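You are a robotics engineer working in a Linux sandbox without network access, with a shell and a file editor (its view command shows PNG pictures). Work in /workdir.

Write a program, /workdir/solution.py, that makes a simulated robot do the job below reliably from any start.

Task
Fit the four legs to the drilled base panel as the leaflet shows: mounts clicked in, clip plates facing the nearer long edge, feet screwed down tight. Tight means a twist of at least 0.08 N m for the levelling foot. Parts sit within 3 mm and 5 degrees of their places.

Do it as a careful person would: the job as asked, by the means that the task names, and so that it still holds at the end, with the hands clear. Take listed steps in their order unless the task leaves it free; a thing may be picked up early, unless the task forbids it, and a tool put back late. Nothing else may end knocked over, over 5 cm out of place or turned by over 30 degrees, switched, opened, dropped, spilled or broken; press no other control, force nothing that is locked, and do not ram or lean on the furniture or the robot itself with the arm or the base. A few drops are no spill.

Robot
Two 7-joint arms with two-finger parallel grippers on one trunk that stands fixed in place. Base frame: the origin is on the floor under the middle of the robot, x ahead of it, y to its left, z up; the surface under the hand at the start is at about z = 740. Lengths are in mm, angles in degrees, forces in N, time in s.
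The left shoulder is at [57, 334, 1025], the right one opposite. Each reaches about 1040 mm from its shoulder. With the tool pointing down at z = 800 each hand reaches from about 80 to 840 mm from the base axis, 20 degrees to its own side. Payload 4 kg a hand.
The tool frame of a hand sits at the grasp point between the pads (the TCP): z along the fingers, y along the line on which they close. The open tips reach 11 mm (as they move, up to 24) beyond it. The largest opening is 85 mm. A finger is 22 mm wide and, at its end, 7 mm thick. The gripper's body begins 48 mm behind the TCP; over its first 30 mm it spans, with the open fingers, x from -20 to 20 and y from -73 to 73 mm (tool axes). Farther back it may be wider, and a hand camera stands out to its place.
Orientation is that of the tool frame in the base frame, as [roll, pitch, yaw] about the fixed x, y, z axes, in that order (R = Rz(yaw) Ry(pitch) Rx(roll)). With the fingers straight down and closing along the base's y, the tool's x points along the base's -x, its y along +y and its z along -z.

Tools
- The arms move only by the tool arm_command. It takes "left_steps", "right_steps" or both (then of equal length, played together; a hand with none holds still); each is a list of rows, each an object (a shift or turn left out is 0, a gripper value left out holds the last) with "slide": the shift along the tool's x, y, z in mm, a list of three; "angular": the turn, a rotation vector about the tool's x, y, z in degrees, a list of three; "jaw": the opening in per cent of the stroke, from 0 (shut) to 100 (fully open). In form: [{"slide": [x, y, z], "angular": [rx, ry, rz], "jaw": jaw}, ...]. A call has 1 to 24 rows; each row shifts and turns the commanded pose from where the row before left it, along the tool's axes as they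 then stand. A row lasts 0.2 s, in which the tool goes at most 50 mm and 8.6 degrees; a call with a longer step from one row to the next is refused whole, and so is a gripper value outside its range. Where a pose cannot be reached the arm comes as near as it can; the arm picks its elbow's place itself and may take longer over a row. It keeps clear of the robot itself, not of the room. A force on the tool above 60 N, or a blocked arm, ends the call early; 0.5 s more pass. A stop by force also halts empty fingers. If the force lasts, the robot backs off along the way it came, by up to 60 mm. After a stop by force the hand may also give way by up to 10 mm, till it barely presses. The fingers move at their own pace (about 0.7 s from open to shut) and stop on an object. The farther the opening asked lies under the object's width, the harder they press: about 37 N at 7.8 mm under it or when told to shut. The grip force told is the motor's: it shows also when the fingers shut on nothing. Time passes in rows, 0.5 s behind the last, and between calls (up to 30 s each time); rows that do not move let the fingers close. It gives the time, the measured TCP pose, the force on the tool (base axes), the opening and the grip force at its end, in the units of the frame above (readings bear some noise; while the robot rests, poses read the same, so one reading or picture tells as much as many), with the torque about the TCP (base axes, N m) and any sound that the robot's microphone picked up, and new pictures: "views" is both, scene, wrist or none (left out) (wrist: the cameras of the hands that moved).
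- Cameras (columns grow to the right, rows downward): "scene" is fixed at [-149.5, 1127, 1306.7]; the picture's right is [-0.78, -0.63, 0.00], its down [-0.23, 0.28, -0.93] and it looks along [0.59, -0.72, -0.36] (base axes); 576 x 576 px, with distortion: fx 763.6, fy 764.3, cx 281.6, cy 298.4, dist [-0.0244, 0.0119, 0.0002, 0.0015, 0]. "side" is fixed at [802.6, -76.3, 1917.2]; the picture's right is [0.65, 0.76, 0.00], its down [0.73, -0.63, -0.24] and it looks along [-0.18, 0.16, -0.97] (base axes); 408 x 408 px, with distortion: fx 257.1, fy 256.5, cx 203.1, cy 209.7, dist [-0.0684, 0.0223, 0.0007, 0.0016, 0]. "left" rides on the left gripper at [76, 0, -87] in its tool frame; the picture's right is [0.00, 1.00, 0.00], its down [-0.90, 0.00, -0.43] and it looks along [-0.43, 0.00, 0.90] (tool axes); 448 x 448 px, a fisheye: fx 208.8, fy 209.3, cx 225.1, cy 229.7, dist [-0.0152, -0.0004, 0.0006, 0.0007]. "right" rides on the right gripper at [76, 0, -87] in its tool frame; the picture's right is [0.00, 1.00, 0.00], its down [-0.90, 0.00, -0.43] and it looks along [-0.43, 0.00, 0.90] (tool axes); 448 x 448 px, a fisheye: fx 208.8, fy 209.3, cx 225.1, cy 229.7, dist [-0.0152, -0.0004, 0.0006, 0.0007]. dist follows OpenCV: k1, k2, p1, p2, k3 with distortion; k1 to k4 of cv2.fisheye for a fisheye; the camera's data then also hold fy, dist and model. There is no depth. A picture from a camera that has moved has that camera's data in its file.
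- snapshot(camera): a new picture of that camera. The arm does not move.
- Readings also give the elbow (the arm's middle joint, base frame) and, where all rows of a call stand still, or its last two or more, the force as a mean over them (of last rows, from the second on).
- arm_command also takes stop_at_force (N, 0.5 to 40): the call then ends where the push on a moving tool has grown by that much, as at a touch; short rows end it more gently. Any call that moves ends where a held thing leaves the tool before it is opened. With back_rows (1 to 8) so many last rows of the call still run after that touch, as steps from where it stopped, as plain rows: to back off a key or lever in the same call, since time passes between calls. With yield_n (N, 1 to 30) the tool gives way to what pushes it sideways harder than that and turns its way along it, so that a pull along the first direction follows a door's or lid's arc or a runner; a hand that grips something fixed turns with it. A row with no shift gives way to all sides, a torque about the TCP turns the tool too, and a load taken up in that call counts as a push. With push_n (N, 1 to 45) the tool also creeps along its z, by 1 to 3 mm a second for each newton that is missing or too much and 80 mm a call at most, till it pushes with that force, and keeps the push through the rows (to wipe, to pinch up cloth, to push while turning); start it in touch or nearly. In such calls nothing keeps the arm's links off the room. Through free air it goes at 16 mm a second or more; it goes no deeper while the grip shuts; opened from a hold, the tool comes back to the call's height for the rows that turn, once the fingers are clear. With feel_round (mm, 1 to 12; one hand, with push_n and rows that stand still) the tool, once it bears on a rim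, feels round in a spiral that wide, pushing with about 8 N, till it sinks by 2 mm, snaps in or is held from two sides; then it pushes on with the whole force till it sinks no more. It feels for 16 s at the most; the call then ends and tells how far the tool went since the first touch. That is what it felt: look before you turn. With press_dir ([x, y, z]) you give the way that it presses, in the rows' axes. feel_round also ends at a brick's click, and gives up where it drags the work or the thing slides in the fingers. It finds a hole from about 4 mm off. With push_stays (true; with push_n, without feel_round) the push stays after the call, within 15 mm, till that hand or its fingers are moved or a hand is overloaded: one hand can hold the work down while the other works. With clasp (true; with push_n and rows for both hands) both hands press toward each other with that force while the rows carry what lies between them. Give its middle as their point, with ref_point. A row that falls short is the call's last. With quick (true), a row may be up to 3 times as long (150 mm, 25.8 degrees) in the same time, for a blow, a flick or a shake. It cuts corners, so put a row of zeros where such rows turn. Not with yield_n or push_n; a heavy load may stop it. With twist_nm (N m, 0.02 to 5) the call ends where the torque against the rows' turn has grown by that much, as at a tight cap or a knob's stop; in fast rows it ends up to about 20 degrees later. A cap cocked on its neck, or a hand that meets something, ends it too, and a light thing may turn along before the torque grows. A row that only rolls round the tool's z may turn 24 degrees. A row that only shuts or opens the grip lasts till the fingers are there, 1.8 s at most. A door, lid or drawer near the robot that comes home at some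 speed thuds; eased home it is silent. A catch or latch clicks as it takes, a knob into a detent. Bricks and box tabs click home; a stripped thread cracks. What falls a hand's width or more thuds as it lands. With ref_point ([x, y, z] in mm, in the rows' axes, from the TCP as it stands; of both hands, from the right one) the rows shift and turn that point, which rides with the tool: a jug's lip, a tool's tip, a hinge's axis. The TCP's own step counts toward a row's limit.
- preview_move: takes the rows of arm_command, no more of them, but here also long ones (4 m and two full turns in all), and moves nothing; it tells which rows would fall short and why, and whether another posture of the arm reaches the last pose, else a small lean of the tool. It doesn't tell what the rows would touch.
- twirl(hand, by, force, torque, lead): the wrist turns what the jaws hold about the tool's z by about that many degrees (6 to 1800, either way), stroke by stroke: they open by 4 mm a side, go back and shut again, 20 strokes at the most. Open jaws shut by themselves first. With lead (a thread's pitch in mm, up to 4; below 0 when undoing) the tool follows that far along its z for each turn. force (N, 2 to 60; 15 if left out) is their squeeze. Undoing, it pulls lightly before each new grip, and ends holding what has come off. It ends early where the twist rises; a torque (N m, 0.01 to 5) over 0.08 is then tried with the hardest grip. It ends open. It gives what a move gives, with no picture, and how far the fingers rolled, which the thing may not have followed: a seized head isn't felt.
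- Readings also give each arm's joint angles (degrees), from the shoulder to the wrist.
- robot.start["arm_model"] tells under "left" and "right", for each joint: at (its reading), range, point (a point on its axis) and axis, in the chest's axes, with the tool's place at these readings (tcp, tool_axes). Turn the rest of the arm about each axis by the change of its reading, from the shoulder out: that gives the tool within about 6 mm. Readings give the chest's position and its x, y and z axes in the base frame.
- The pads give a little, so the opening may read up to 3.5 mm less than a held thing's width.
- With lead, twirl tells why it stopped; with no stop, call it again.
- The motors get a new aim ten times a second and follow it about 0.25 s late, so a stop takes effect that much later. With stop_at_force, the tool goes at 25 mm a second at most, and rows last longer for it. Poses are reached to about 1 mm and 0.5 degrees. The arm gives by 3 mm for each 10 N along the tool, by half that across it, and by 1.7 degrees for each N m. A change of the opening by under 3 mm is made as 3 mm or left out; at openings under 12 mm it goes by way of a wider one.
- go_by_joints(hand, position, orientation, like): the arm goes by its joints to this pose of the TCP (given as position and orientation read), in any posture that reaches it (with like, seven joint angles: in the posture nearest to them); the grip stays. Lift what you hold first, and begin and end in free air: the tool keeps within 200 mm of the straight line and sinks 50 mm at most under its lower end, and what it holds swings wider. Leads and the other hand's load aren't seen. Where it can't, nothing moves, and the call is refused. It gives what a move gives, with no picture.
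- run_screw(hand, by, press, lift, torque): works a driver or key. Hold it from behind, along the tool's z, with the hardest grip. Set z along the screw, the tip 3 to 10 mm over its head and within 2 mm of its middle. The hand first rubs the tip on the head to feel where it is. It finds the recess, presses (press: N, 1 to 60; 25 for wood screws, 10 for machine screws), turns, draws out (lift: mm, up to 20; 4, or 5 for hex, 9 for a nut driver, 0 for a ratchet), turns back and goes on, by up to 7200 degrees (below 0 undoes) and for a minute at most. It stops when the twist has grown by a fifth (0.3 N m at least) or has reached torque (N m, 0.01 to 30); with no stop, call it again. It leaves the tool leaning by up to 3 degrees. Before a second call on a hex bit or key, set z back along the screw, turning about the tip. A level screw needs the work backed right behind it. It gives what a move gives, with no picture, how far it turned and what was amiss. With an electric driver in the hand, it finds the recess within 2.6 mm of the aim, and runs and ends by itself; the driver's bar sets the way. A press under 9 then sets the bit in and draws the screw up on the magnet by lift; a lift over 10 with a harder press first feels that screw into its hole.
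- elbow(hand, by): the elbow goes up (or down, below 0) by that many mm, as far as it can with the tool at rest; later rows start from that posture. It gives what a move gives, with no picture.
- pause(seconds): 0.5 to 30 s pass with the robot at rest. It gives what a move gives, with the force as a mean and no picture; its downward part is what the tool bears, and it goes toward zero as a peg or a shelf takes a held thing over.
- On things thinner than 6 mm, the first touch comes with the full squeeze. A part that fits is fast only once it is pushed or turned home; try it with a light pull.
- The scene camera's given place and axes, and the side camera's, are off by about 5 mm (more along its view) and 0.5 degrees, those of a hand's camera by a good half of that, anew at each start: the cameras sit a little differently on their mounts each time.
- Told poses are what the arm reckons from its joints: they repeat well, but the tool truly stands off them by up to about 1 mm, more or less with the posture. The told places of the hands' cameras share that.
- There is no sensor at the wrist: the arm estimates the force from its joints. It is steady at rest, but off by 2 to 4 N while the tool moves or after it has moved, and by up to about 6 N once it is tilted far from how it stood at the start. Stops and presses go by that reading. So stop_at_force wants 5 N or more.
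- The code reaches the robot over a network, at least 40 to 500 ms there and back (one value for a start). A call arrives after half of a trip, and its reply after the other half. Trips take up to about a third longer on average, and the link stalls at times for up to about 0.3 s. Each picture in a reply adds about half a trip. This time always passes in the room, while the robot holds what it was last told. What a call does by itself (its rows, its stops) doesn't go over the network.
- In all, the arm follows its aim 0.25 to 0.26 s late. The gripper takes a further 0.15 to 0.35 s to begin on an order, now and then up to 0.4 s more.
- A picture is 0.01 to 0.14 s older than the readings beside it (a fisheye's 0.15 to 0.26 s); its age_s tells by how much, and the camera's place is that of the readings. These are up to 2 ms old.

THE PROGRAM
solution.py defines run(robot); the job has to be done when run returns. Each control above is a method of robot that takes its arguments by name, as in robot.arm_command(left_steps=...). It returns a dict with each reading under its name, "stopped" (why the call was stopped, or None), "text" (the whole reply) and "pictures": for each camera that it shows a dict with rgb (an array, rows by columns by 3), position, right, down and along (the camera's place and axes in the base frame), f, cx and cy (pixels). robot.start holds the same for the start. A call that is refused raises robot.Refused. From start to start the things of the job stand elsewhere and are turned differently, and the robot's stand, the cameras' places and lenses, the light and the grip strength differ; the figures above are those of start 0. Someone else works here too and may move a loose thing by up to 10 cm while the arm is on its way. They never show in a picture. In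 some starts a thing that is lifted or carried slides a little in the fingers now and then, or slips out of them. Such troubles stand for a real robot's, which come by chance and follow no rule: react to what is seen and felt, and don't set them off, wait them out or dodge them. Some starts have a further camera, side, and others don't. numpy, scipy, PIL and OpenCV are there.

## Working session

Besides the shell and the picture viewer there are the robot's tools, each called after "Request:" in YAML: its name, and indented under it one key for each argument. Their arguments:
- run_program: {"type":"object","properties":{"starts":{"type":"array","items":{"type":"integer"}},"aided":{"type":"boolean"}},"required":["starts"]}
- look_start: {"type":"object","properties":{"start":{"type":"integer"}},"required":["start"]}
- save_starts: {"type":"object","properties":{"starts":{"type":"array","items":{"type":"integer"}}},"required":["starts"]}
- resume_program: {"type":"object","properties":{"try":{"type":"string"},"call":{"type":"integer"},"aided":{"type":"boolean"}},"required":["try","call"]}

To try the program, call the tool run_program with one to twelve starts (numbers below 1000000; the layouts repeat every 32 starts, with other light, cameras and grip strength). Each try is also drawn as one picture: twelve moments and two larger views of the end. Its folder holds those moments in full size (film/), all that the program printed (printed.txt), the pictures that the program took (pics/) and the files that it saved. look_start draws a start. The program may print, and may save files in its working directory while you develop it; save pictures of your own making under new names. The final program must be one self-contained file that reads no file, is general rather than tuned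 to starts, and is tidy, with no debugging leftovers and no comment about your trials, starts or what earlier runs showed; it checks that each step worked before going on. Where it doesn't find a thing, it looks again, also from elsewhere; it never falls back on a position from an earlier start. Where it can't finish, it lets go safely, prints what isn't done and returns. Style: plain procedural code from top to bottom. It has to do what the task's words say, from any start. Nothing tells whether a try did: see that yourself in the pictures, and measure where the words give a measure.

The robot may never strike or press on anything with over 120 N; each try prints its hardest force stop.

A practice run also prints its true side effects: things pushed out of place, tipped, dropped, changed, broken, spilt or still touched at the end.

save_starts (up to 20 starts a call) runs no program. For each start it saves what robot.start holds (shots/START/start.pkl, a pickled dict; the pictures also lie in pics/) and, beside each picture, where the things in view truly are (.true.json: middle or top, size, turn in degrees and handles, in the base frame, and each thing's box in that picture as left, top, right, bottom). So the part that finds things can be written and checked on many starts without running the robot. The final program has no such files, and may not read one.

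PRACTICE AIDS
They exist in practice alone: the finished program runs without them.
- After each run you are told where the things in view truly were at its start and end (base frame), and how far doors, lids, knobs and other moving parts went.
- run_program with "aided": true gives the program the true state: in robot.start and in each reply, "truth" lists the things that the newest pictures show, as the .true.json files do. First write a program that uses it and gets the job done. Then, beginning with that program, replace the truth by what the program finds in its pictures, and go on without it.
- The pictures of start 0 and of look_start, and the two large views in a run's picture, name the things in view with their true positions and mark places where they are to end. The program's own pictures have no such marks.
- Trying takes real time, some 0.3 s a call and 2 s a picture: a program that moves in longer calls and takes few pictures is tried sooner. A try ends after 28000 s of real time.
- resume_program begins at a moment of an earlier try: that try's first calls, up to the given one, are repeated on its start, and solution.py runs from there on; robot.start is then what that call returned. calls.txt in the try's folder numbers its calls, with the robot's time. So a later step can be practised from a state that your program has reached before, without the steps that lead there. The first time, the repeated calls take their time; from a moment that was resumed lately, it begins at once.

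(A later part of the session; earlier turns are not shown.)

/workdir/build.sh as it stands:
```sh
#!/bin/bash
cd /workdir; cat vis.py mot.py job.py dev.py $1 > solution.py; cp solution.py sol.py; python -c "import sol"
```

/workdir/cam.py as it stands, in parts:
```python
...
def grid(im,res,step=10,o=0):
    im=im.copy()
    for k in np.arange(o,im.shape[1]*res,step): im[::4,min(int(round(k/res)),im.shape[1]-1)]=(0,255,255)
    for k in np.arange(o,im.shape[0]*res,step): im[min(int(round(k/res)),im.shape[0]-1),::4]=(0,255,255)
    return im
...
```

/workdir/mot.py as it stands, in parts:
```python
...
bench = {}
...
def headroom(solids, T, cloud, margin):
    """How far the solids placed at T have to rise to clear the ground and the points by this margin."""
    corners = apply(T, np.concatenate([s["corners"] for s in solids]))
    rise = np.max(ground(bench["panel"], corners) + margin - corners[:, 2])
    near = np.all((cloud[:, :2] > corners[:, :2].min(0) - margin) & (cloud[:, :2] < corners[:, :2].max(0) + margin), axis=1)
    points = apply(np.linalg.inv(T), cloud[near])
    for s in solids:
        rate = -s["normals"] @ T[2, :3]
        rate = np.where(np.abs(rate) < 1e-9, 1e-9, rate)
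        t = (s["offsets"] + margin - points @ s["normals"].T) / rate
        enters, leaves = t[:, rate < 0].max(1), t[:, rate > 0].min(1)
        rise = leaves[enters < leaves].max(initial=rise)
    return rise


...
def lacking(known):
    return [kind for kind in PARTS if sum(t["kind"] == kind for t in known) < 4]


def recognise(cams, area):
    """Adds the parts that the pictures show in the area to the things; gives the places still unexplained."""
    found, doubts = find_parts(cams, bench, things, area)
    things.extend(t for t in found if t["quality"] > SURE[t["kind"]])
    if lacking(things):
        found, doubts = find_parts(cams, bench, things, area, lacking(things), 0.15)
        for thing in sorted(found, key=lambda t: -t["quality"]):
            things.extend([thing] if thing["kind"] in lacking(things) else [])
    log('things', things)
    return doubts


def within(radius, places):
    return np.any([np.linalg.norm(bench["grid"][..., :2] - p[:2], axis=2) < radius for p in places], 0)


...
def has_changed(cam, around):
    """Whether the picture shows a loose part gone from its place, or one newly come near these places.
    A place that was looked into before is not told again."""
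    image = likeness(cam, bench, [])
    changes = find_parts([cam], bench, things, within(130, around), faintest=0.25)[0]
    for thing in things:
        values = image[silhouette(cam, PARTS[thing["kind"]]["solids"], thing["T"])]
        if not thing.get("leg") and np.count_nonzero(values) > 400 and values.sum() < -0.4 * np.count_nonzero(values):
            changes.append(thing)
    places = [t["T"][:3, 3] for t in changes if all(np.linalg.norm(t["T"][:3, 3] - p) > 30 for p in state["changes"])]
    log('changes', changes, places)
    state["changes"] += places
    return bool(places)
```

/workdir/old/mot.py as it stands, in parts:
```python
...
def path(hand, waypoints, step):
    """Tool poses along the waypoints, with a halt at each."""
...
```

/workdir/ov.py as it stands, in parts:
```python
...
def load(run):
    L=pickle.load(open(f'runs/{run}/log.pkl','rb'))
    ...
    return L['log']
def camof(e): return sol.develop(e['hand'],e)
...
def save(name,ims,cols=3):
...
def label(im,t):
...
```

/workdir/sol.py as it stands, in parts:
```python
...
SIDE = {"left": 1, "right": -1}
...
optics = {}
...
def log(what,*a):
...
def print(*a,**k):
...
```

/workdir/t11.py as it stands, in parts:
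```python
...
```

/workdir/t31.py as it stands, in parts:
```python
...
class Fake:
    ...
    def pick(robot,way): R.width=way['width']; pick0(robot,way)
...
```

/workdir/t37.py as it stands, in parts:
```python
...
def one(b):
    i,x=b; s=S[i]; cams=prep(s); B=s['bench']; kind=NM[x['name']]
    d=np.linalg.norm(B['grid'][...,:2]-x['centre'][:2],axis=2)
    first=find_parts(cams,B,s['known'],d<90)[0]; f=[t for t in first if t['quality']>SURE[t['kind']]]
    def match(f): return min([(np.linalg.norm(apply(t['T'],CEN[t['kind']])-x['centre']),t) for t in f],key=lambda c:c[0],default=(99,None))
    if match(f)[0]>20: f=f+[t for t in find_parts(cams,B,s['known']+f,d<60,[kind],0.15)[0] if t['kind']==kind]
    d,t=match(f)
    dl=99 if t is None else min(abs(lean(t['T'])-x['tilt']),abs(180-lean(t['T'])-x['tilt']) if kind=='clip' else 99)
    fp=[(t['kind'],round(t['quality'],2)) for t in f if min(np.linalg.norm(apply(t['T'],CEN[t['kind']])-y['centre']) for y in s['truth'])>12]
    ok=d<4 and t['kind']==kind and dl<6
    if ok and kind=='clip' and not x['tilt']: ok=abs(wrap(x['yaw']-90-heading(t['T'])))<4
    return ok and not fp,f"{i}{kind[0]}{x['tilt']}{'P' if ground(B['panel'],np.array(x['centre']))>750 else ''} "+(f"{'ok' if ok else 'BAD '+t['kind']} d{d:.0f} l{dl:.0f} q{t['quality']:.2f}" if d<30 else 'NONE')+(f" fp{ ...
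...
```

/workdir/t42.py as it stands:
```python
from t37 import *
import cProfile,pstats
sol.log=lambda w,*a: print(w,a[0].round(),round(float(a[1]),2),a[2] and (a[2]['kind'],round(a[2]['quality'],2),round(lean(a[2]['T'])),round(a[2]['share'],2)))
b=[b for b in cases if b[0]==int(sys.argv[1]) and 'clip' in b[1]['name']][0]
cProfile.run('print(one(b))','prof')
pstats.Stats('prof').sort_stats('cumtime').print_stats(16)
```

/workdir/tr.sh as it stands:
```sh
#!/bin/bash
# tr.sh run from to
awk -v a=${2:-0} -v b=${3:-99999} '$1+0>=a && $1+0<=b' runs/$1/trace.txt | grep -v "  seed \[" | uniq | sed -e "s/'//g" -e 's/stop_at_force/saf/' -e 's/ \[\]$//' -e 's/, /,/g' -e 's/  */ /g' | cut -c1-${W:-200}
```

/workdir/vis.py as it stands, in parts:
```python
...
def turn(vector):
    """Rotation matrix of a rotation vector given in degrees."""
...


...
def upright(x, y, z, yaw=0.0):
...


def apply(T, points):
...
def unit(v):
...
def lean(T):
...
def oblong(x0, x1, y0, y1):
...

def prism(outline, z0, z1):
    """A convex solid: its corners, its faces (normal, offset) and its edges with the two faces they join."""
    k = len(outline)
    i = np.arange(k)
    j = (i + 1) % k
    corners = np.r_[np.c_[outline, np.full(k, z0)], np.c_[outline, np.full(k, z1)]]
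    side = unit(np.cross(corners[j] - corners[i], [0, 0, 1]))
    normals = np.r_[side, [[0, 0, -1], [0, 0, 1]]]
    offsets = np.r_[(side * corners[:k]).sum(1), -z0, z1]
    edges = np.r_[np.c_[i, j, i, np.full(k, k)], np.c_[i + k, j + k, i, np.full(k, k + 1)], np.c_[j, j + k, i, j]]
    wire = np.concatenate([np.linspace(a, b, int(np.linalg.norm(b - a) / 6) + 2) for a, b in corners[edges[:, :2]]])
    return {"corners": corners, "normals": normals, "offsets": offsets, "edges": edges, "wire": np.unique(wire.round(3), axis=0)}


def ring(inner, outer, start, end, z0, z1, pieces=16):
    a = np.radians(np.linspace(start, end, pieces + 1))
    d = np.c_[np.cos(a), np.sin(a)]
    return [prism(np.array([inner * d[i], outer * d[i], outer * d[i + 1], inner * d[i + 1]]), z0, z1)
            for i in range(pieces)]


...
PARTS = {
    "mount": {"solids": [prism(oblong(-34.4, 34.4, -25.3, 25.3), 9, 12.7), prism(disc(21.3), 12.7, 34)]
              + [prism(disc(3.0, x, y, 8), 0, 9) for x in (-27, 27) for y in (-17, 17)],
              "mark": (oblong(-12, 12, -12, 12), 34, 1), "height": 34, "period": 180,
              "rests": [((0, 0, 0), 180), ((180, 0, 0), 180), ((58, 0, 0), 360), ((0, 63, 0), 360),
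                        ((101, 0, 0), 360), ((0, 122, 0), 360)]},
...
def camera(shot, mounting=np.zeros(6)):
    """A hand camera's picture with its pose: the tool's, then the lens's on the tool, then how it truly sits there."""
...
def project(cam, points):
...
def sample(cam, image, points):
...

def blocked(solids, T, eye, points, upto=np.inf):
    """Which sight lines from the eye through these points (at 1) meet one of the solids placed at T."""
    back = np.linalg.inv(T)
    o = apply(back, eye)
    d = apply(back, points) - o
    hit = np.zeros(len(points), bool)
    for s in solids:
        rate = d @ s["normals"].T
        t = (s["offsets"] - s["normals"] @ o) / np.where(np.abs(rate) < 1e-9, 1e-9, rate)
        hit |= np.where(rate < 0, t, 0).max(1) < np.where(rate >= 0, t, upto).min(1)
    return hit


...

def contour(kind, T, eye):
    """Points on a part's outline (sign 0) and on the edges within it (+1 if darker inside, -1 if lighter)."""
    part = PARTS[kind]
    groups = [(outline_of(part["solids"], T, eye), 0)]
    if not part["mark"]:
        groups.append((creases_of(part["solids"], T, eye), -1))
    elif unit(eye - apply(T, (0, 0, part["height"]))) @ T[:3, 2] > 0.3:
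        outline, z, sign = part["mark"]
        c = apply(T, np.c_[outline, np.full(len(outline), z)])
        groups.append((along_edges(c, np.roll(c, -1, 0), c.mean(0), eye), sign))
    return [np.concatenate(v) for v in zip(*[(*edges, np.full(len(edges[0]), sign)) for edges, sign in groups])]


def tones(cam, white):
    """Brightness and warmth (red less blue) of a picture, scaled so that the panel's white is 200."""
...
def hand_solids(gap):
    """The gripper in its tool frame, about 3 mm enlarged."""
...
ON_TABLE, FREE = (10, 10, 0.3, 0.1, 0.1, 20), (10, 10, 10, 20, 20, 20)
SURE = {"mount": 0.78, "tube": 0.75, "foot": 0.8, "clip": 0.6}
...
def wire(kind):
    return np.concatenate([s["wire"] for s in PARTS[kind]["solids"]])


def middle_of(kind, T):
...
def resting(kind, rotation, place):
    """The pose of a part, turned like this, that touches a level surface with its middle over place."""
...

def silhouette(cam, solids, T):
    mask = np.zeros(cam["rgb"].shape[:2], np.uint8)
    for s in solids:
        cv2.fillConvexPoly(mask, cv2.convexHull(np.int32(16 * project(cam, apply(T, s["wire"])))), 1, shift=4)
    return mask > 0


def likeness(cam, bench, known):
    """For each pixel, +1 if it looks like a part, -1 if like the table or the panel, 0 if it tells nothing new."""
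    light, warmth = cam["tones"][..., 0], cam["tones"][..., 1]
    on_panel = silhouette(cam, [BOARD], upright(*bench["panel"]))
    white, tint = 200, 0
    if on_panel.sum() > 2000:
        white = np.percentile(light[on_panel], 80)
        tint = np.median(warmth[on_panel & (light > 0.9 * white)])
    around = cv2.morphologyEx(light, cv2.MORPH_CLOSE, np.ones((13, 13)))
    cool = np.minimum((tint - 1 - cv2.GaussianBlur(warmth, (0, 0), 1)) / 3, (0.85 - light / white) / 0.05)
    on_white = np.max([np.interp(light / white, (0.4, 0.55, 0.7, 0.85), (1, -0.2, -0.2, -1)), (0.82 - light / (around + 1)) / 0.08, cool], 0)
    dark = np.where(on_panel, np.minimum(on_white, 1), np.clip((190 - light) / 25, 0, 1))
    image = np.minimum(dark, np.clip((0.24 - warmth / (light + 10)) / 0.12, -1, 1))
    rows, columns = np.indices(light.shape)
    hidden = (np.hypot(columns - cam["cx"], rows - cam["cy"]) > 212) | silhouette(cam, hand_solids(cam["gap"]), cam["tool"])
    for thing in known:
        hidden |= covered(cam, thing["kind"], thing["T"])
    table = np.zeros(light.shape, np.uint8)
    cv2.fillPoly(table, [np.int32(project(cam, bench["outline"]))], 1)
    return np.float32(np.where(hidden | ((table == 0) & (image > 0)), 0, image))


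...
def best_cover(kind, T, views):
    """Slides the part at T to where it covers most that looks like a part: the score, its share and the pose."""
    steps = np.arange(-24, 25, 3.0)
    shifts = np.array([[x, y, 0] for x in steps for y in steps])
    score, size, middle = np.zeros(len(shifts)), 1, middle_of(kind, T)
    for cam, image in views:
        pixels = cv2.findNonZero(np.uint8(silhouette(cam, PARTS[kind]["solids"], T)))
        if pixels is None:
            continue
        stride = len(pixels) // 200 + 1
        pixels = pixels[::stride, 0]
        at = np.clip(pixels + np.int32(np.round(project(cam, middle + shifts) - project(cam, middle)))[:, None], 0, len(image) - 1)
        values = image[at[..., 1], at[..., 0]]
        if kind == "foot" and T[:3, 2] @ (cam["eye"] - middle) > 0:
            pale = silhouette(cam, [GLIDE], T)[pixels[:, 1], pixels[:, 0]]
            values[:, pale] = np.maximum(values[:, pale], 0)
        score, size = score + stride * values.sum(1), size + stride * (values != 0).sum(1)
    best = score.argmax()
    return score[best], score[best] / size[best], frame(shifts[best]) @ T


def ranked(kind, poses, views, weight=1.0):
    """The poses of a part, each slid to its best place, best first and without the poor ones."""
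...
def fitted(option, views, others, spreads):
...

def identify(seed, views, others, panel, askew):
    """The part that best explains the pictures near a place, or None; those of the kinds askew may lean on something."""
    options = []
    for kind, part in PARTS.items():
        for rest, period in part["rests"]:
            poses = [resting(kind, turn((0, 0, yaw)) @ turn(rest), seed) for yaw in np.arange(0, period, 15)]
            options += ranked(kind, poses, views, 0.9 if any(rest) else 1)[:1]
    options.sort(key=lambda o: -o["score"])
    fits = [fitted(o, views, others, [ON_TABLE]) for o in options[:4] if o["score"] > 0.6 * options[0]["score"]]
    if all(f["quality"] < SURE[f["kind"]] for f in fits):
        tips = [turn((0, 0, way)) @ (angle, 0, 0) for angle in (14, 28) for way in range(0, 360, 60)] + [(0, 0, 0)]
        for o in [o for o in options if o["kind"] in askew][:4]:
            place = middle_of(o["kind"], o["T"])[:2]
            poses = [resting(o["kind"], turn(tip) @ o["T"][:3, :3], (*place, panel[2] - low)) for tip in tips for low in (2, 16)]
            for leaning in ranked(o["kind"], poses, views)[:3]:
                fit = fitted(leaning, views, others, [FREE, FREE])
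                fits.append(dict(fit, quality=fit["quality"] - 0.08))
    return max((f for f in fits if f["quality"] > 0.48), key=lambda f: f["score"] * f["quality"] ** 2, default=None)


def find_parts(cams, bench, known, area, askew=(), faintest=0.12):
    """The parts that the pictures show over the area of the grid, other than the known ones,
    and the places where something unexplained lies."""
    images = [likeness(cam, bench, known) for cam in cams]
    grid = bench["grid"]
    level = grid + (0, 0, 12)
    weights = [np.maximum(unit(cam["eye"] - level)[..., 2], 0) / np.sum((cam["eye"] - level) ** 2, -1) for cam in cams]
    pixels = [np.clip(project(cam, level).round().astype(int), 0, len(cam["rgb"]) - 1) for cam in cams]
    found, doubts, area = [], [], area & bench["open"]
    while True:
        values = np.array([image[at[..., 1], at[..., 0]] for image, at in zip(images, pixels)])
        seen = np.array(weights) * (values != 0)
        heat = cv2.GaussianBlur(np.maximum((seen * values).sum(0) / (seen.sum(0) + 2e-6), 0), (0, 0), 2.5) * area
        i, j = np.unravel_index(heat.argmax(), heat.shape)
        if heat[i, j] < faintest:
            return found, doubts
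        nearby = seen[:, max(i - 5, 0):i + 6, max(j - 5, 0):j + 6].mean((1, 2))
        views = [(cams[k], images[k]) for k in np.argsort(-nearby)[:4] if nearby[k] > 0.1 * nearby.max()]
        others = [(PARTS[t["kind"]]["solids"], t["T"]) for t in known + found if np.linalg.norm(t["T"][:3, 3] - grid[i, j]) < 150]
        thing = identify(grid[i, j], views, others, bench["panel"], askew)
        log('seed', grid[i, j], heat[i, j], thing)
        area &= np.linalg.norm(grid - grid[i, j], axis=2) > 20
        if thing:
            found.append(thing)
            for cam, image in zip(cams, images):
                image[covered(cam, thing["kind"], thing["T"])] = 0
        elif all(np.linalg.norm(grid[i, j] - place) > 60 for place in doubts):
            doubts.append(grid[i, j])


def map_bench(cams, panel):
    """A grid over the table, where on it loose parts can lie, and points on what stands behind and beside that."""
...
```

```bash
cd /workdir && python - <<'E'
s=open('vis.py').read()
old=s[s.index("def blocked("):s.index("def contour(")]
new='''def gathered(solids, key):
    return np.concatenate([s[key] for s in solids])


def blocked(solids, T, eye, points, upto=np.inf):
    """Which sight lines from the eye through these points (at 1) meet one of the solids placed at T."""
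    normals, firsts = gathered(solids, "normals") @ T[:3, :3].T, np.cumsum([0] + [len(s["offsets"]) for s in solids[:-1]])
    rate = normals @ (points - eye).T
    t = (gathered(solids, "offsets") - normals @ (eye - T[:3, 3]))[:, None] / np.where(np.abs(rate) < 1e-9, 1e-9, rate)
    spans = zip(np.split(np.where(rate < 0, t, 0), firsts[1:]), np.split(np.where(rate < 0, upto, t), firsts[1:]))
    return np.any([enters.max(0) < leaves.min(0) for enters, leaves in spans], 0)


def along_edges(a, b, inside, eye, spacing=1.5):
    """Points spread along the edges a-b, each with the direction across its edge and away from inside,
    and with how squarely the edge is seen."""
    lengths = np.linalg.norm(b - a, axis=1)
    counts = np.maximum(1, np.round(lengths / spacing)).astype(int)
    k = np.repeat(np.arange(len(a)), counts)
    share = (np.arange(len(k)) - (np.cumsum(counts) - counts)[k] + 0.5) / counts[k]
    points = a[k] + share[:, None] * (b - a)[k]
    across = np.cross((b - a)[k], unit(points - eye))
    side = np.sign(np.sum((points - np.broadcast_to(inside, a.shape)[k]) * across, 1))
    return points, unit(across) * side[:, None], np.linalg.norm(across, axis=1) / lengths[k]


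def outline_of(solids, T, eye):
    ends, faces = apply(T, gathered(solids, "ends")), gathered(solids, "faces") @ T[:3, :3].T
    front = np.sum(faces * (eye - ends), 2) > 0
    keep = front[:, 0] != front[:, 1]
    points, across, seen = along_edges(ends[keep, 0], ends[keep, 1], (ends.mean(1) - faces.sum(1))[keep], eye)
    keep = ~blocked(solids, T, eye, points + 0.2 * across) & ~blocked(solids, T, eye, points + 2.0 * across)
    return points[keep], across[keep], seen[keep]


def creases_of(solids, T, eye):
    """The edges in sight between a face that is lit from above and one in the shade."""
    ends, faces = apply(T, gathered(solids, "ends")), gathered(solids, "faces") @ T[:3, :3].T
    lit, shaded = (faces[np.arange(len(ends)), pick(faces[..., 2], 1)] for pick in (np.argmax, np.argmin))
    sight = unit(eye - ends.mean(1))
    keep = (lit[:, 2] - shaded[:, 2] > 0.6) & (np.sum(lit * sight, 1) > 0.3) & (np.sum(shaded * sight, 1) > 0.12)
    points, across, seen = along_edges(ends[keep, 0], ends[keep, 1], (ends.mean(1) + lit - shaded)[keep], eye)
    keep = ~blocked(solids, T, eye, points + 0.5 * across, 1)
    return points[keep], across[keep], seen[keep]


'''
s=s.replace(old,new)
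old=s[s.index("def prism("):s.index("def ring(")]
new='''def prism(outline, z0, z1):
    """A convex solid: its corners, its faces (normals, offsets), and for each edge its ends and the two faces it joins."""
    k = len(outline)
    i = np.arange(k)
    j = (i + 1) % k
    corners = np.r_[np.c_[outline, np.full(k, z0)], np.c_[outline, np.full(k, z1)]]
    side = unit(np.cross(corners[j] - corners[i], [0, 0, 1]))
    normals = np.r_[side, [[0, 0, -1], [0, 0, 1]]]
    edges = np.r_[np.c_[i, j, i, np.full(k, k)], np.c_[i + k, j + k, i, np.full(k, k + 1)], np.c_[j, j + k, i, j]]
    ends = corners[edges[:, :2]]
    wire = np.concatenate([np.linspace(a, b, int(np.linalg.norm(b - a) / 6) + 2) for a, b in ends])
    return {"corners": corners, "normals": normals, "offsets": np.r_[(side * corners[:k]).sum(1), -z0, z1],
            "ends": ends, "faces": normals[edges[:, 2:]], "wire": np.unique(wire.round(3), axis=0)}


'''
s=s.replace(old,new)
s=s.replace('''    return np.concatenate([s["wire"] for s in PARTS[kind]["solids"]])''','''    return gathered(PARTS[kind]["solids"], "wire")''')
old=s[s.index("def silhouette("):s.index("def likeness(")]
new='''def silhouette(cam, solids, T):
    mask = np.zeros(cam["rgb"].shape[:2], np.uint8)
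    pixels = np.int32(16 * project(cam, apply(T, gathered(solids, "wire"))))
    for points in np.split(pixels, np.cumsum([len(s["wire"]) for s in solids[:-1]], dtype=int)):
        cv2.fillConvexPoly(mask, cv2.convexHull(points), 1, shift=4)
    return mask > 0


'''
s=s.replace(old,new)
old=s[s.index("        at = np.clip(pixels + np.int32"):s.index('        if kind == "foot" and T[:3, 2] @')]
new='''        moved = np.round(project(cam, middle + shifts) - project(cam, middle)).astype(int)
        values = image.take((moved @ (1, image.shape[1]))[:, None] + pixels @ (1, image.shape[1]), mode="clip")
'''
s=s.replace(old,new)
s=s.replace("stride * (values != 0).sum(1)","stride * np.count_nonzero(values, 1)")
old=s[s.index("def identify("):s.index("def find_parts(")]
new='''def identify(seed, views, others, panel, kinds, askew):
    """The part of these kinds that best explains the pictures near a place, or None; askew: it may lean on something."""
    options = []
    for kind in kinds:
        for rest, period in PARTS[kind]["rests"]:
            poses = [resting(kind, turn((0, 0, yaw)) @ turn(rest), seed) for yaw in np.arange(0, period, 15)]
            options += ranked(kind, poses, views, 0.9 if any(rest) else 1)[:1]
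    options.sort(key=lambda o: -o["score"])
    fits = [fitted(o, views, others, [ON_TABLE]) for o in options[:4] if o["score"] > 0.6 * options[0]["score"]]
    if askew and all(f["quality"] < SURE[f["kind"]] for f in fits):
        tips = [turn((0, 0, way)) @ (angle, 0, 0) for angle in (14, 28) for way in range(0, 360, 60)] + [(0, 0, 0)]
        for o in options[:4]:
            place = middle_of(o["kind"], o["T"])[:2]
            poses = [resting(o["kind"], turn(tip) @ o["T"][:3, :3], (*place, panel[2] - low)) for tip in tips for low in (2, 16)]
            for leaning in ranked(o["kind"], poses, views)[:3]:
                fit = fitted(leaning, views, others, [FREE, FREE])
                fits.append(dict(fit, quality=fit["quality"] - 0.08))
    return max((f for f in fits if f["quality"] > 0.48), key=lambda f: f["score"] * f["quality"] ** 2, default=None)


'''
s=s.replace(old,new)
s=s.replace("def find_parts(cams, bench, known, area, askew=(), faintest=0.12):","def find_parts(cams, bench, known, area, kinds, askew=False, faintest=0.12):")
s=s.replace('others, bench["panel"], askew)','others, bench["panel"], kinds, askew)')
s=s.replace("area &= np.linalg.norm(grid - grid[i, j], axis=2) > 20","area &= np.linalg.norm(grid - grid[i, j], axis=2) > 25")
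open('vis.py','w').write(s)
s=open('mot.py').read()
s=s.replace('''    found, doubts = find_parts(cams, bench, things, area)
''','''    found, doubts = find_parts(cams, bench, things, area, lacking(things))
''')
s=s.replace("lacking(things), 0.15)","lacking(things), True, 0.15)")
s=s.replace('within(130, around), faintest=0.25)','within(130, around), lacking([t for t in things if t.get("leg")]), faintest=0.25)')
s=s.replace('np.concatenate([s["corners"] for s in solids])','gathered(solids, "corners")')
open('mot.py','w').write(s)
s=open('t37.py').read()
s=s.replace("s['known'],d<90)","s['known'],d<90,lacking(s['known']))").replace("[kind],0.15)","[kind],True,0.15)")
open('t37.py','w').write(s)
E
./build.sh; OMP_NUM_THREADS=1 python t42.py 77 | grep -v "^$" | cut -c1-130
```

```text
seed [565.  57. 756.] 0.83 None
seed [573.  33. 756.] 0.53 None
seed [589.  65. 756.] 0.37 None
seed [545.  41. 756.] 0.33 None
seed [557.  81. 756.] 0.26 None
seed [597.  41. 756.] 0.18 ('clip', 0.59, 0, np.float64(0.89))
seed [565.  57. 756.] 0.83 ('clip', 0.54, 2, np.float64(0.81))
seed [581.  37. 756.] 0.2 None
(True, '77c0P ok d1 l2 q0.54')
Thu Dec 31 03:13:44 2026    prof
         4139080 function calls (4139048 primitive calls) in 9.902 seconds
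   Ordered by: cumulative time
   List reduced from 316 to 16 due to restriction <16>
   ncalls  tottime  percall  cumtime  percall filename:lineno(function)
        1    0.000    0.000    9.902    9.902 {built-in method builtins.exec}
        1    0.000    0.000    9.902    9.902 <string>:1(<module>)
        1    0.002    0.002    9.902    9.902 /workdir/t37.py:23(one)
        2    0.068    0.034    9.844    4.922 /workdir/sol.py:468(find_parts)
        8    0.006    0.001    9.468    1.184 /workdir/sol.py:448(identify)
       56    0.001    0.000    7.068    0.126 /workdir/sol.py:439(fitted)
       80    0.220    0.003    7.066    0.088 /workdir/sol.py:228(fit_part)
     1680    0.513    0.000    6.515    0.004 /workdir/sol.py:204(find_edges)
     1680    0.042    0.000    4.012    0.002 /workdir/sol.py:169(contour)
     8673    1.706    0.000    3.496    0.000 /workdir/sol.py:127(blocked)
     1680    0.152    0.000    2.806    0.002 /workdir/sol.py:149(outline_of)
       64    0.005    0.000    2.325    0.036 /workdir/sol.py:429(ranked)
     1084    0.364    0.000    2.316    0.002 /workdir/sol.py:408(best_cover)
   251497    1.137    0.000    1.137    0.000 {method 'reduce' of 'numpy.ufunc' objects}
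     1197    0.095    0.000    1.060    0.001 /workdir/sol.py:158(creases_of)
```

```bash
cd /workdir && python - <<'E'
s=open('vis.py').read()
s=s.replace('''    if askew and all(f["quality"] < SURE[f["kind"]] for f in fits):
''','''    if "clip" in kinds and not any(map(is_sure, fits)):
        poses = [resting("clip", turn((0, 0, yaw)), seed) for yaw in range(0, 360, 40)]
        fits += [fitted(o, views, others, [ON_TABLE]) for o in ranked("clip", poses, views)]
    if askew and not any(map(is_sure, fits)):
''')
s=s.replace('''def identify(''','''def is_sure(thing):
    return thing["quality"] > SURE[thing["kind"]]


def identify(''')
open('vis.py','w').write(s)
s=open('mot.py').read()
s=s.replace('''things.extend(t for t in found if t["quality"] > SURE[t["kind"]])''','''things.extend(filter(is_sure, found))''')
open('mot.py','w').write(s)
E
./build.sh; OMP_NUM_THREADS=1 timeout 570 python t37.py
```

```text
76 93 375 s: 1f48 NONE; 4t70 NONE; 4m8 BAD mount d4 l8 q0.79; 32t90 BAD tube d4 l1 q0.72; 33c25 NONE; 91t90P NONE; 92t90P NONE; 93t0P NONE; 94t0P NONE; 95t0P NONE; 95t90P NONE; 96t0P NONE; 97t0P NONE; 98t0P NONE; 98t90P NONE; 99t0P NONE; 99t0P NONE
```

```bash
cd /workdir && W=215 ./tr.sh 012_start29 100 420 | grep -v "  at \|push_n\|saf: 8" | cut -c1-215 | head -60
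```

```text
 118.5 things 11 [(f,737,-435),(f,859,329),(f,860,-296),(f,845,435),(m,569,-267),(m,546,320),(m,465,310),(c,625,437),(c,480,431),(m,741,-239),(c,625,-600,40)]
 136.6 things 11 [(f,737,-435),(f,859,329),(f,860,-296),(f,845,435),(m,569,-267),(m,546,320),(m,465,310),(c,625,437),(c,480,431),(m,741,-239),(c,625,-600,40)]
 154.3 things 11 [(f,737,-435),(f,859,329),(f,860,-296),(f,845,435),(m,569,-267),(m,546,320),(m,465,310),(c,625,437),(c,480,431),(m,741,-239),(c,625,-600,40)]
 154.3 step mount far right 0
 154.3 plan direct 9.0 right mount [569.4,-267.7,738.7] y152.6 t[-0.0,0.0] w 43 pitch 0 open 63 pick [ 569. -268. 776. -117. -0. -0. -0.] goal [ 693. -130. 783. -180. 0. 0. 0.] lean 0
 163.0 #27 pick mount [569.4,-267.7,738.7] y152.6 t[-0.0,0.0] -> [569.5,-267.6,738.6] y152.7 t[-0.0,-0.0] 0.93
 170.8 r {saf: 12} [568.9,-267.8,776.2] [-180.0,-0.2,62.7] F [0.1,0.1,1.1] gap 63.1 q4 91.0 q7 22.2
 172.8 carry 9 rows z [48,48,64,64,64,64,64,64,64]
 176.1 #28 aim
 176.1 hold mount [-0.3,0.0,-37.9] y-90.0 t[-0.2,-0.0] -> [0.7,0.1,-38.2] y-89.8 t[-0.7,0.3] 0.96 alt 0.96
 176.1 seat mount [-0.24 0.35 0. ] 4
 181.7 at [-0.3,0.2,-1.4] y90.3 t[0.5,-0.3]
 184.8 at [-0.9,-0.6,-7.5] y89.6 t[-0.7,0.8]
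 187.1 at [-0.5,-0.3,-8.5] y89.9 t[-0.6,0.5]
 189.3 at [-0.5,-0.4,-9.3] y90.0 t[-0.7,0.1]
 195.1 step mount far right 1
 198.1 #29 check
 198.1 seen mount [-0.2,-0.4,0.3] y-0.0 t[0.0,-0.1] 0.99
 198.1 step mount near right 0
 198.1 plan direct 12.2 right mount [741.0,-239.0,739.1] y172.3 t[0.0,-0.0] w 43 pitch 0 open 63 pick [ 741. -239. 777. -98. 0. 0. 0.] goal [ 517. -131. 783. 0. 0. 0. 0.] lean 0
 203.0 #30 pick mount [741.0,-239.0,739.1] y172.3 t[0.0,-0.0] -> [740.3,-239.4,739.0] y172.3 t[-0.0,0.0] 0.99
 203.0 changes [(mount,[395.3,-197.1,775.2] y179.9 t[-48.6,0.1],0.65,False)] 1
 203.0 PRINT near right leg,mount: things are not where they were
 203.0 step mount near right 1
 207.9 #31 check
 207.9 seen mount [5.3,-2.9,8.3] y-0.2 t[-0.2,0.0] 0.08
 237.6 things 11 [(f,859,329),(f,845,435),(m,546,320),(m,465,310),(c,625,437),(c,480,431),(f,737,-435),(f,860,-296),(t,556,-488),(m,740,-239)]
 279.9 things 11 [(f,859,329),(f,845,435),(m,546,320),(m,465,310),(c,625,437),(c,480,431),(f,737,-435),(f,860,-296),(t,556,-488),(m,740,-239)]
 288.9 PRINT near right leg,mount: the right arm did not get to its place (out of reach)
 288.9 step mount near right 2
 292.9 PRINT near right leg,mount: the right arm did not get to its place (out of reach)
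 292.9 step mount near right 3
 295.9 #41 check
 295.9 seen mount [5.2,-3.6,3.3] y0.8 t[-0.2,0.0] 0.08
 325.8 things 12 [(f,859,329),(f,845,435),(m,546,320),(m,465,310),(c,625,437),(c,480,431),(f,737,-436),(f,861,-296),(m,740,-239),(c,610,-566,60),(c,615,-635,46)]
 368.4 things 13 [(f,859,329),(f,845,435),(m,546,320),(m,465,310),(c,625,437),(c,480,431),(f,737,-436),(f,861,-296),(m,740,-239),(c,610,-566,60),(c,615,-635,46),(t,556,-488)]
 386.7 things 13 [(f,859,329),(f,845,435),(m,546,320),(m,465,310),(c,625,437),(c,480,431),(f,737,-436),(f,861,-296),(m,740,-239),(c,610,-566,60),(c,615,-635,46),(t,556,-488)]
 406.4 things 13 [(f,859,329),(f,845,435),(m,546,320),(m,465,310),(c,625,437),(c,480,431),(f,737,-436),(f,861,-296),(m,740,-239),(c,610,-566,60),(c,615,-635,46),(t,556,-488)]
```

```bash
cd /workdir && head -5 runs/012_start29/trace.txt | cut -c1-250; cat > t43.py <<'E'
from ov import *
run=sys.argv[1]; L=load(run); ims=[]; ims2=[]
for i in map(int,sys.argv[2:]):
    e=L[i]; cam=camof(e)
    ims.append(label(cam['rgb'].copy(),f"{i} {e['tag']}"))
    lk=likeness(cam,sol.bench,[t for t in e['things'] if t['leg']])
    ims2.append(np.uint8(np.dstack([127+127*lk]*3)))
save('a',ims+ims2,len(ims))
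E
OMP_NUM_THREADS=1 python t43.py 012_start29 1 9 10
```

```text
  35.9 calibrated left [ 0.99  1.28 -0.59  0.24 -0.15 -0.24] [604.94  24.75 755.62   0.09] [213.5 199.5 188.5] 0.1914510328649226
  73.6 calibrated right [4.18 3.75 2.45 0.27 0.21 0.01] [604.46  24.64 754.55   0.13] [245.  238.5 230. ] 0.1612201245032759
  73.6   seed [ 797.89 -582.93  739.08] 0.58 None
  73.6   seed [ 817.89 -586.89  739.08] 0.57 None
  73.6   seed [ 617.88 -579.28  739.08] 0.53 None
```

View /workdir/v/a.png

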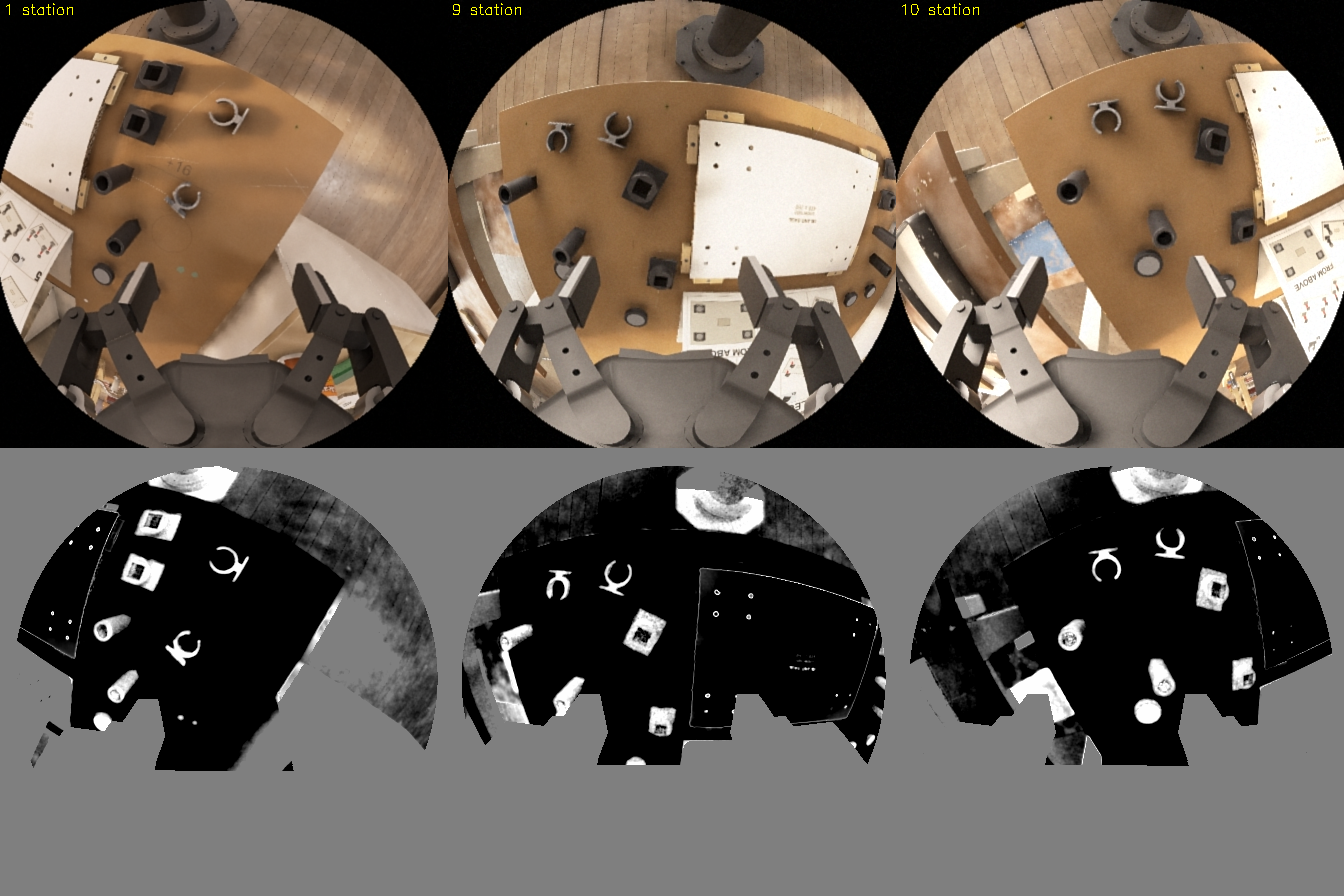

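```bash
cd /workdir && cat > t44.py <<'E'
from ov import *
run=sys.argv[1]; L=load(run); cams=[camof(e) for e in L[:18]]
B=map_bench(cams,sol.bench['panel'])
sol.log=lambda w,*a: print(a[0].round()[:2],round(float(a[1]),2),a[2] and (a[2]['kind'],round(a[2]['quality'],2),round(lean(a[2]['T'])),round(float(a[2]['share']),2)),end='; ')
find_parts(cams,B,[],B['open'],list(PARTS))
g=B['grid']; im=np.median([sample(c,c['rgb'],g) for c in cams],0).astype(np.uint8); im[~B['open']]//=3
save('a',[cv2.resize(im[::-1,::-1],None,fx=3,fy=3)],1)
E
OMP_NUM_THREADS=1 python t44.py 012_start29
```

```text
[ 738. -439.] 0.81 ('foot', 0.96, 0, 0.54); [864. 329.] 0.81 ('foot', 0.94, 0, 0.45); [ 865. -299.] 0.78 ('foot', 0.98, 0, 0.45); [848. 441.] 0.75 ('foot', 0.97, 0, 0.45); [ 721. -239.] 0.68 ('mount', 0.74, 0, 0.4); [ 549. -263.] 0.64 ('mount', 0.82, 0, 0.36); [536. 309.] 0.64 ('mount', 0.88, 0, 0.42); [ 798. -583.] 0.58 None; [472. 292.] 0.58 ('mount', 0.9, 0, 0.38); [ 826. -587.] 0.54 None; [ 618. -579.] 0.53 None; [ 670. -583.] 0.52 None; [644. 433.] 0.51 ('clip', 0.68, 0, 0.55); [ 646. -575.] 0.47 None; [ 770. -583.] 0.43 None; [ 493. -316.] 0.4 None; [ 898. -587.] 0.39 None; [ 626. -603.] 0.39 None; [ 554. -503.] 0.39 None; [484. 452.] 0.38 ('clip', 0.79, 0, 0.38); [ 353. -132.] 0.37 None; [ 466. -412.] 0.37 None; [ 830. -615.] 0.34 None; [352. 168.] 0.34 None; [ 678. -607.] 0.32 None; [ 618. -627.] 0.3 None; [ 377. -140.] 0.29 None; [ 618. -655.] 0.28 None; [ 834. -643.] 0.25 None; [ 694. -575.] 0.25 None; [ 806. -607.] 0.24 None; [468. 624.] 0.24 None; [ 598. -595.] 0.23 None; [ 329. -124.] 0.22 None; [ 486. -396.] 0.21 None; [628. 625.] 0.21 None; [512. 625.] 0.21 None; [ 654. -395.] 0.2 None; [381. -64.] 0.2 None; [ 570. -523.] 0.19 None; [812. 229.] 0.19 None; [ 762. -651.] 0.18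 None; [580. 625.] 0.18 None; [ 341. -208.] 0.18 None; [ 789. -179.] 0.17 None; [ 369. -112.] 0.17 None; [ 762. -607.] 0.17 None; [376. 176.] 0.17 None; [ 857. -203.] 0.17 None; [ 485. -292.] 0.16 None; [ 469. -324.] 0.16 None; [ 810. -651.] 0.15 None; [ 634. -675.] 0.15 None; [ 786. -643.] 0.15 None; [ 650. -611.] 0.14 None; [ 918. -603.] 0.14 None; [636. 329.] 0.14 None; [324. 168.] 0.14 None; [ 594. -567.] 0.14 None; [ 901. -207.] 0.14 None; [920. 229.] 0.13 None; [604. 617.] 0.13 None; [ 426. -652.] 0.13 None; [840. 233.] 0.13 None; [ 397. -124.] 0.13 None; [948. 229.] 0.13 None; [ 482. -432.] 0.12 ('clip', 0.69, 0, 0.33); [ 814. -563.] 0.12 None; [340. 368.] 0.12 None; 
```

View /workdir/v/a.png

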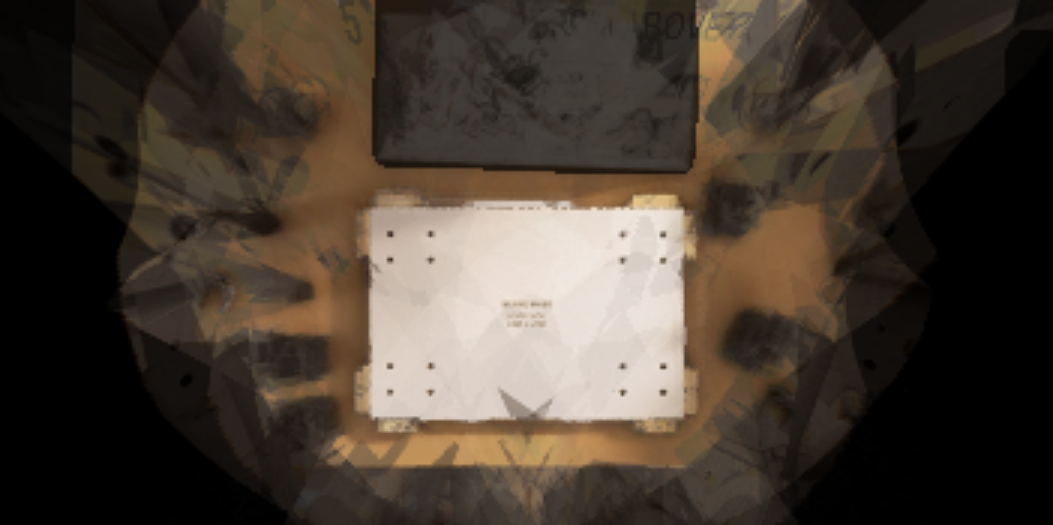

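```bash
cd /workdir && cat > t45.py <<'E'
# all first surveys in one file
from ov import *
from t11 import pose
import glob
NM={'leg mount':'mount','leg tube':'tube','kickboard clip':'clip','levelling foot':'foot'}
import os
X=pickle.load(open('first.pkl','rb')) if os.path.exists('first.pkl') else {}
if not X:
    for s,d in pickle.load(open('survey.pkl','rb')).items():
        X[f'old{s}']=dict(cams=[{k:v for k,v in c.items() if k!='tones'} for c in d['cams']],panel=d['panel'],truth=d['things'])
for run in sorted(os.listdir('runs')):
    if run[:3]>='011' and run not in X and os.path.exists(f'runs/{run}/log.pkl'):
        L=load(run); tr={}
        if len(L)<18 or not all(e['tag']=='station' for e in L[:18]) or not L[0].get('truth'): continue
        for e in L[:18]:
            for t in e['truth'] or []:
                if t['name'] in NM: tr[tuple(t['centre'])]=t
        cams=[dict(camera({k:v for k,v in e.items() if k not in('truth','things')},sol.optics[e['hand']]['mounting']),white=sol.optics[e['hand']]['white']) for e in L[:18]]
        X[run]=dict(cams=cams,panel=sol.bench['panel'],truth=list(tr.values()))
pickle.dump(X,open('first.pkl','wb')); print({k:len(v['truth']) for k,v in X.items() if len(v['truth'])!=16},len(X))
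E
OMP_NUM_THREADS=1 python t45.py; cat > t46.py <<'E'
from ov import *
from t11 import pose
X=pickle.load(open('first.pkl','rb'))
for n,d in X.items():
    o=[]
    for h in SIDE:
        P=[];B=[];Sh=[]
        for c in [c for c in d['cams'] if c['hand']==h][:2]:
            tn=tones(c,c['white']); r=tn[...,1]/(tn[...,0]+10); hand=silhouette(c,hand_solids(85),c['tool']); allp=np.zeros((448,448),bool)
            for k,T in map(pose,d['truth']):
                m=silhouette(c,PARTS[k]['solids'],T); allp|=m
                if SIDE[h]*(T[1,3]-d['panel'][1])>0 and k!='clip': P.append(r[(cv2.erode(np.uint8(m),np.ones((4,4)))>0)&~hand])
            tb=silhouette(c,[prism(oblong(-190,250,250*SIDE[h]+(0 if h=='left' else -330),250*SIDE[h]+(330 if h=='left' else 0)),-17,-16)],upright(*d['panel']))
            rr,cc=np.indices((448,448)); tb&=np.hypot(rr-c['cy'],cc-c['cx'])<205
            B.append(r[tb&~hand&~(cv2.dilate(np.uint8(allp),np.ones((7,7)))>0)])
        P=np.concatenate(P);B=np.concatenate(B)
        o.append(f"p{np.percentile(P,[50,90]).round(2).tolist()} t{np.percentile(B,[3,50]).round(2).tolist()}")
    print(n[-7:],' '.join(o).replace(', ',' '))
E
OMP_NUM_THREADS=1 python t46.py | sed -e 's/0\././g' | paste - - 
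```

```text
{} 29
old1 p[-.03 .09] t[.41 .46] p[.03 .17] t[.45 .51]	old13 p[-.02 .11] t[.39 .48] p[-.01 .16] t[.44 .48]
old5 p[.1 .23] t[.45 .55] p[.09 .19] t[.53 .59]	old7 p[.0 .13] t[.42 .47] p[.05 .2] t[.47 .55]
old0 p[-.0 .14] t[.26 .43] p[.09 .23] t[.52 .58]	old12 p[.04 .15] t[.44 .53] p[.02 .2] t[.48 .53]
old16 p[.1 .26] t[.4 .55] p[.05 .17] t[.47 .52]	old17 p[-.0 .13] t[.26 .42] p[-.05 .07] t[.37 .42]
old18 p[-.03 .11] t[.3 .42] p[.05 .17] t[.49 .54]	old19 p[-.0 .12] t[.33 .47] p[.03 .15] t[.5 .54]
old2 p[.08 .2] t[.37 .5] p[.09 .24] t[.47 .54]	old23 p[.06 .18] t[.46 .54] p[.07 .19] t[.52 .58]
old27 p[.08 .21] t[.42 .52] p[.06 .22] t[.51 .56]	old31 p[.13 .26] t[.5 .59] p[.09 .19] t[.55 .61]
_start2 p[.05 .19] t[.33 .46] p[.08 .22] t[.46 .53]	_start3 p[.02 .14] t[.37 .47] p[.02 .18] t[.46 .52]
_start4 p[-.03 .08] t[.32 .44] p[.01 .11] t[.45 .5]	_start6 p[-.03 .1] t[.25 .41] p[.02 .13] t[.47 .52]
_start7 p[.01 .1] t[.42 .47] p[-.01 .12] t[.41 .48]	_start8 p[-.0 .1] t[.35 .45] p[.02 .12] t[.45 .52]
_start9 p[-.0 .1] t[.29 .43] p[.04 .18] t[.48 .53]	_start0 p[.01 .15] t[.28 .45] p[.06 .18] t[.48 .55]
_start1 p[-.02 .1] t[.44 .49] p[.02 .17] t[.46 .52]	start10 p[.02 .12] t[.39 .47] p[.06 .27] t[.48 .54]
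start11 p[-.04 .1] t[.25 .39] p[-.0 .09] t[.42 .48]	start12 p[.02 .14] t[.41 .5] p[.02 .16] t[.48 .52]
start17 p[-.01 .13] t[.24 .41] p[.0 .1] t[.44 .49]	start19 p[-.0 .11] t[.32 .46] p[.02 .15] t[.48 .53]
start29 p[.15 .34] t[.46 .56] p[.15 .31] t[.57 .61]	
```

```bash
cd /workdir && cat > t47.py <<'E'
from ov import *
X=pickle.load(open('first.pkl','rb'))
o=[]
for n,d in X.items():
    cams=[dict(c,tones=tones(c,c['white'])) for c in d['cams']]
    B=map_bench(cams,d['panel']); p=apply(np.linalg.inv(upright(*d['panel'])),B['outline'])
    o.append(f"{n[-7:]} {p[:,0].min():.0f},{p[:,0].max():.0f} {p[:,1].min():.0f},{p[:,1].max():.0f}")
print('; '.join(o))
E
OMP_NUM_THREADS=1 python t47.py
```

```text
old1 -204,416 -596,596; old13 -204,416 -596,600; old5 -244,416 -600,600; old7 -204,416 -600,596; old0 -204,416 -600,600; old12 -208,416 -596,600; old16 -228,416 -600,600; old17 -200,416 -596,600; old18 -204,416 -600,596; old19 -204,416 -600,600; old2 -204,416 -600,604; old23 -216,416 -600,600; old27 -244,416 -600,600; old31 -280,416 -700,604; _start2 -204,416 -600,600; _start3 -204,416 -596,596; _start4 -200,416 -596,596; _start6 -204,416 -600,592; _start7 -204,416 -596,596; _start8 -204,416 -596,596; _start9 -204,416 -596,600; _start0 -204,416 -600,600; _start1 -204,416 -600,600; start10 -204,416 -600,596; start11 -200,416 -596,596; start12 -204,416 -596,600; start17 -204,416 -596,596; start19 -204,416 -596,596; start29 -280,416 -700,612
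```

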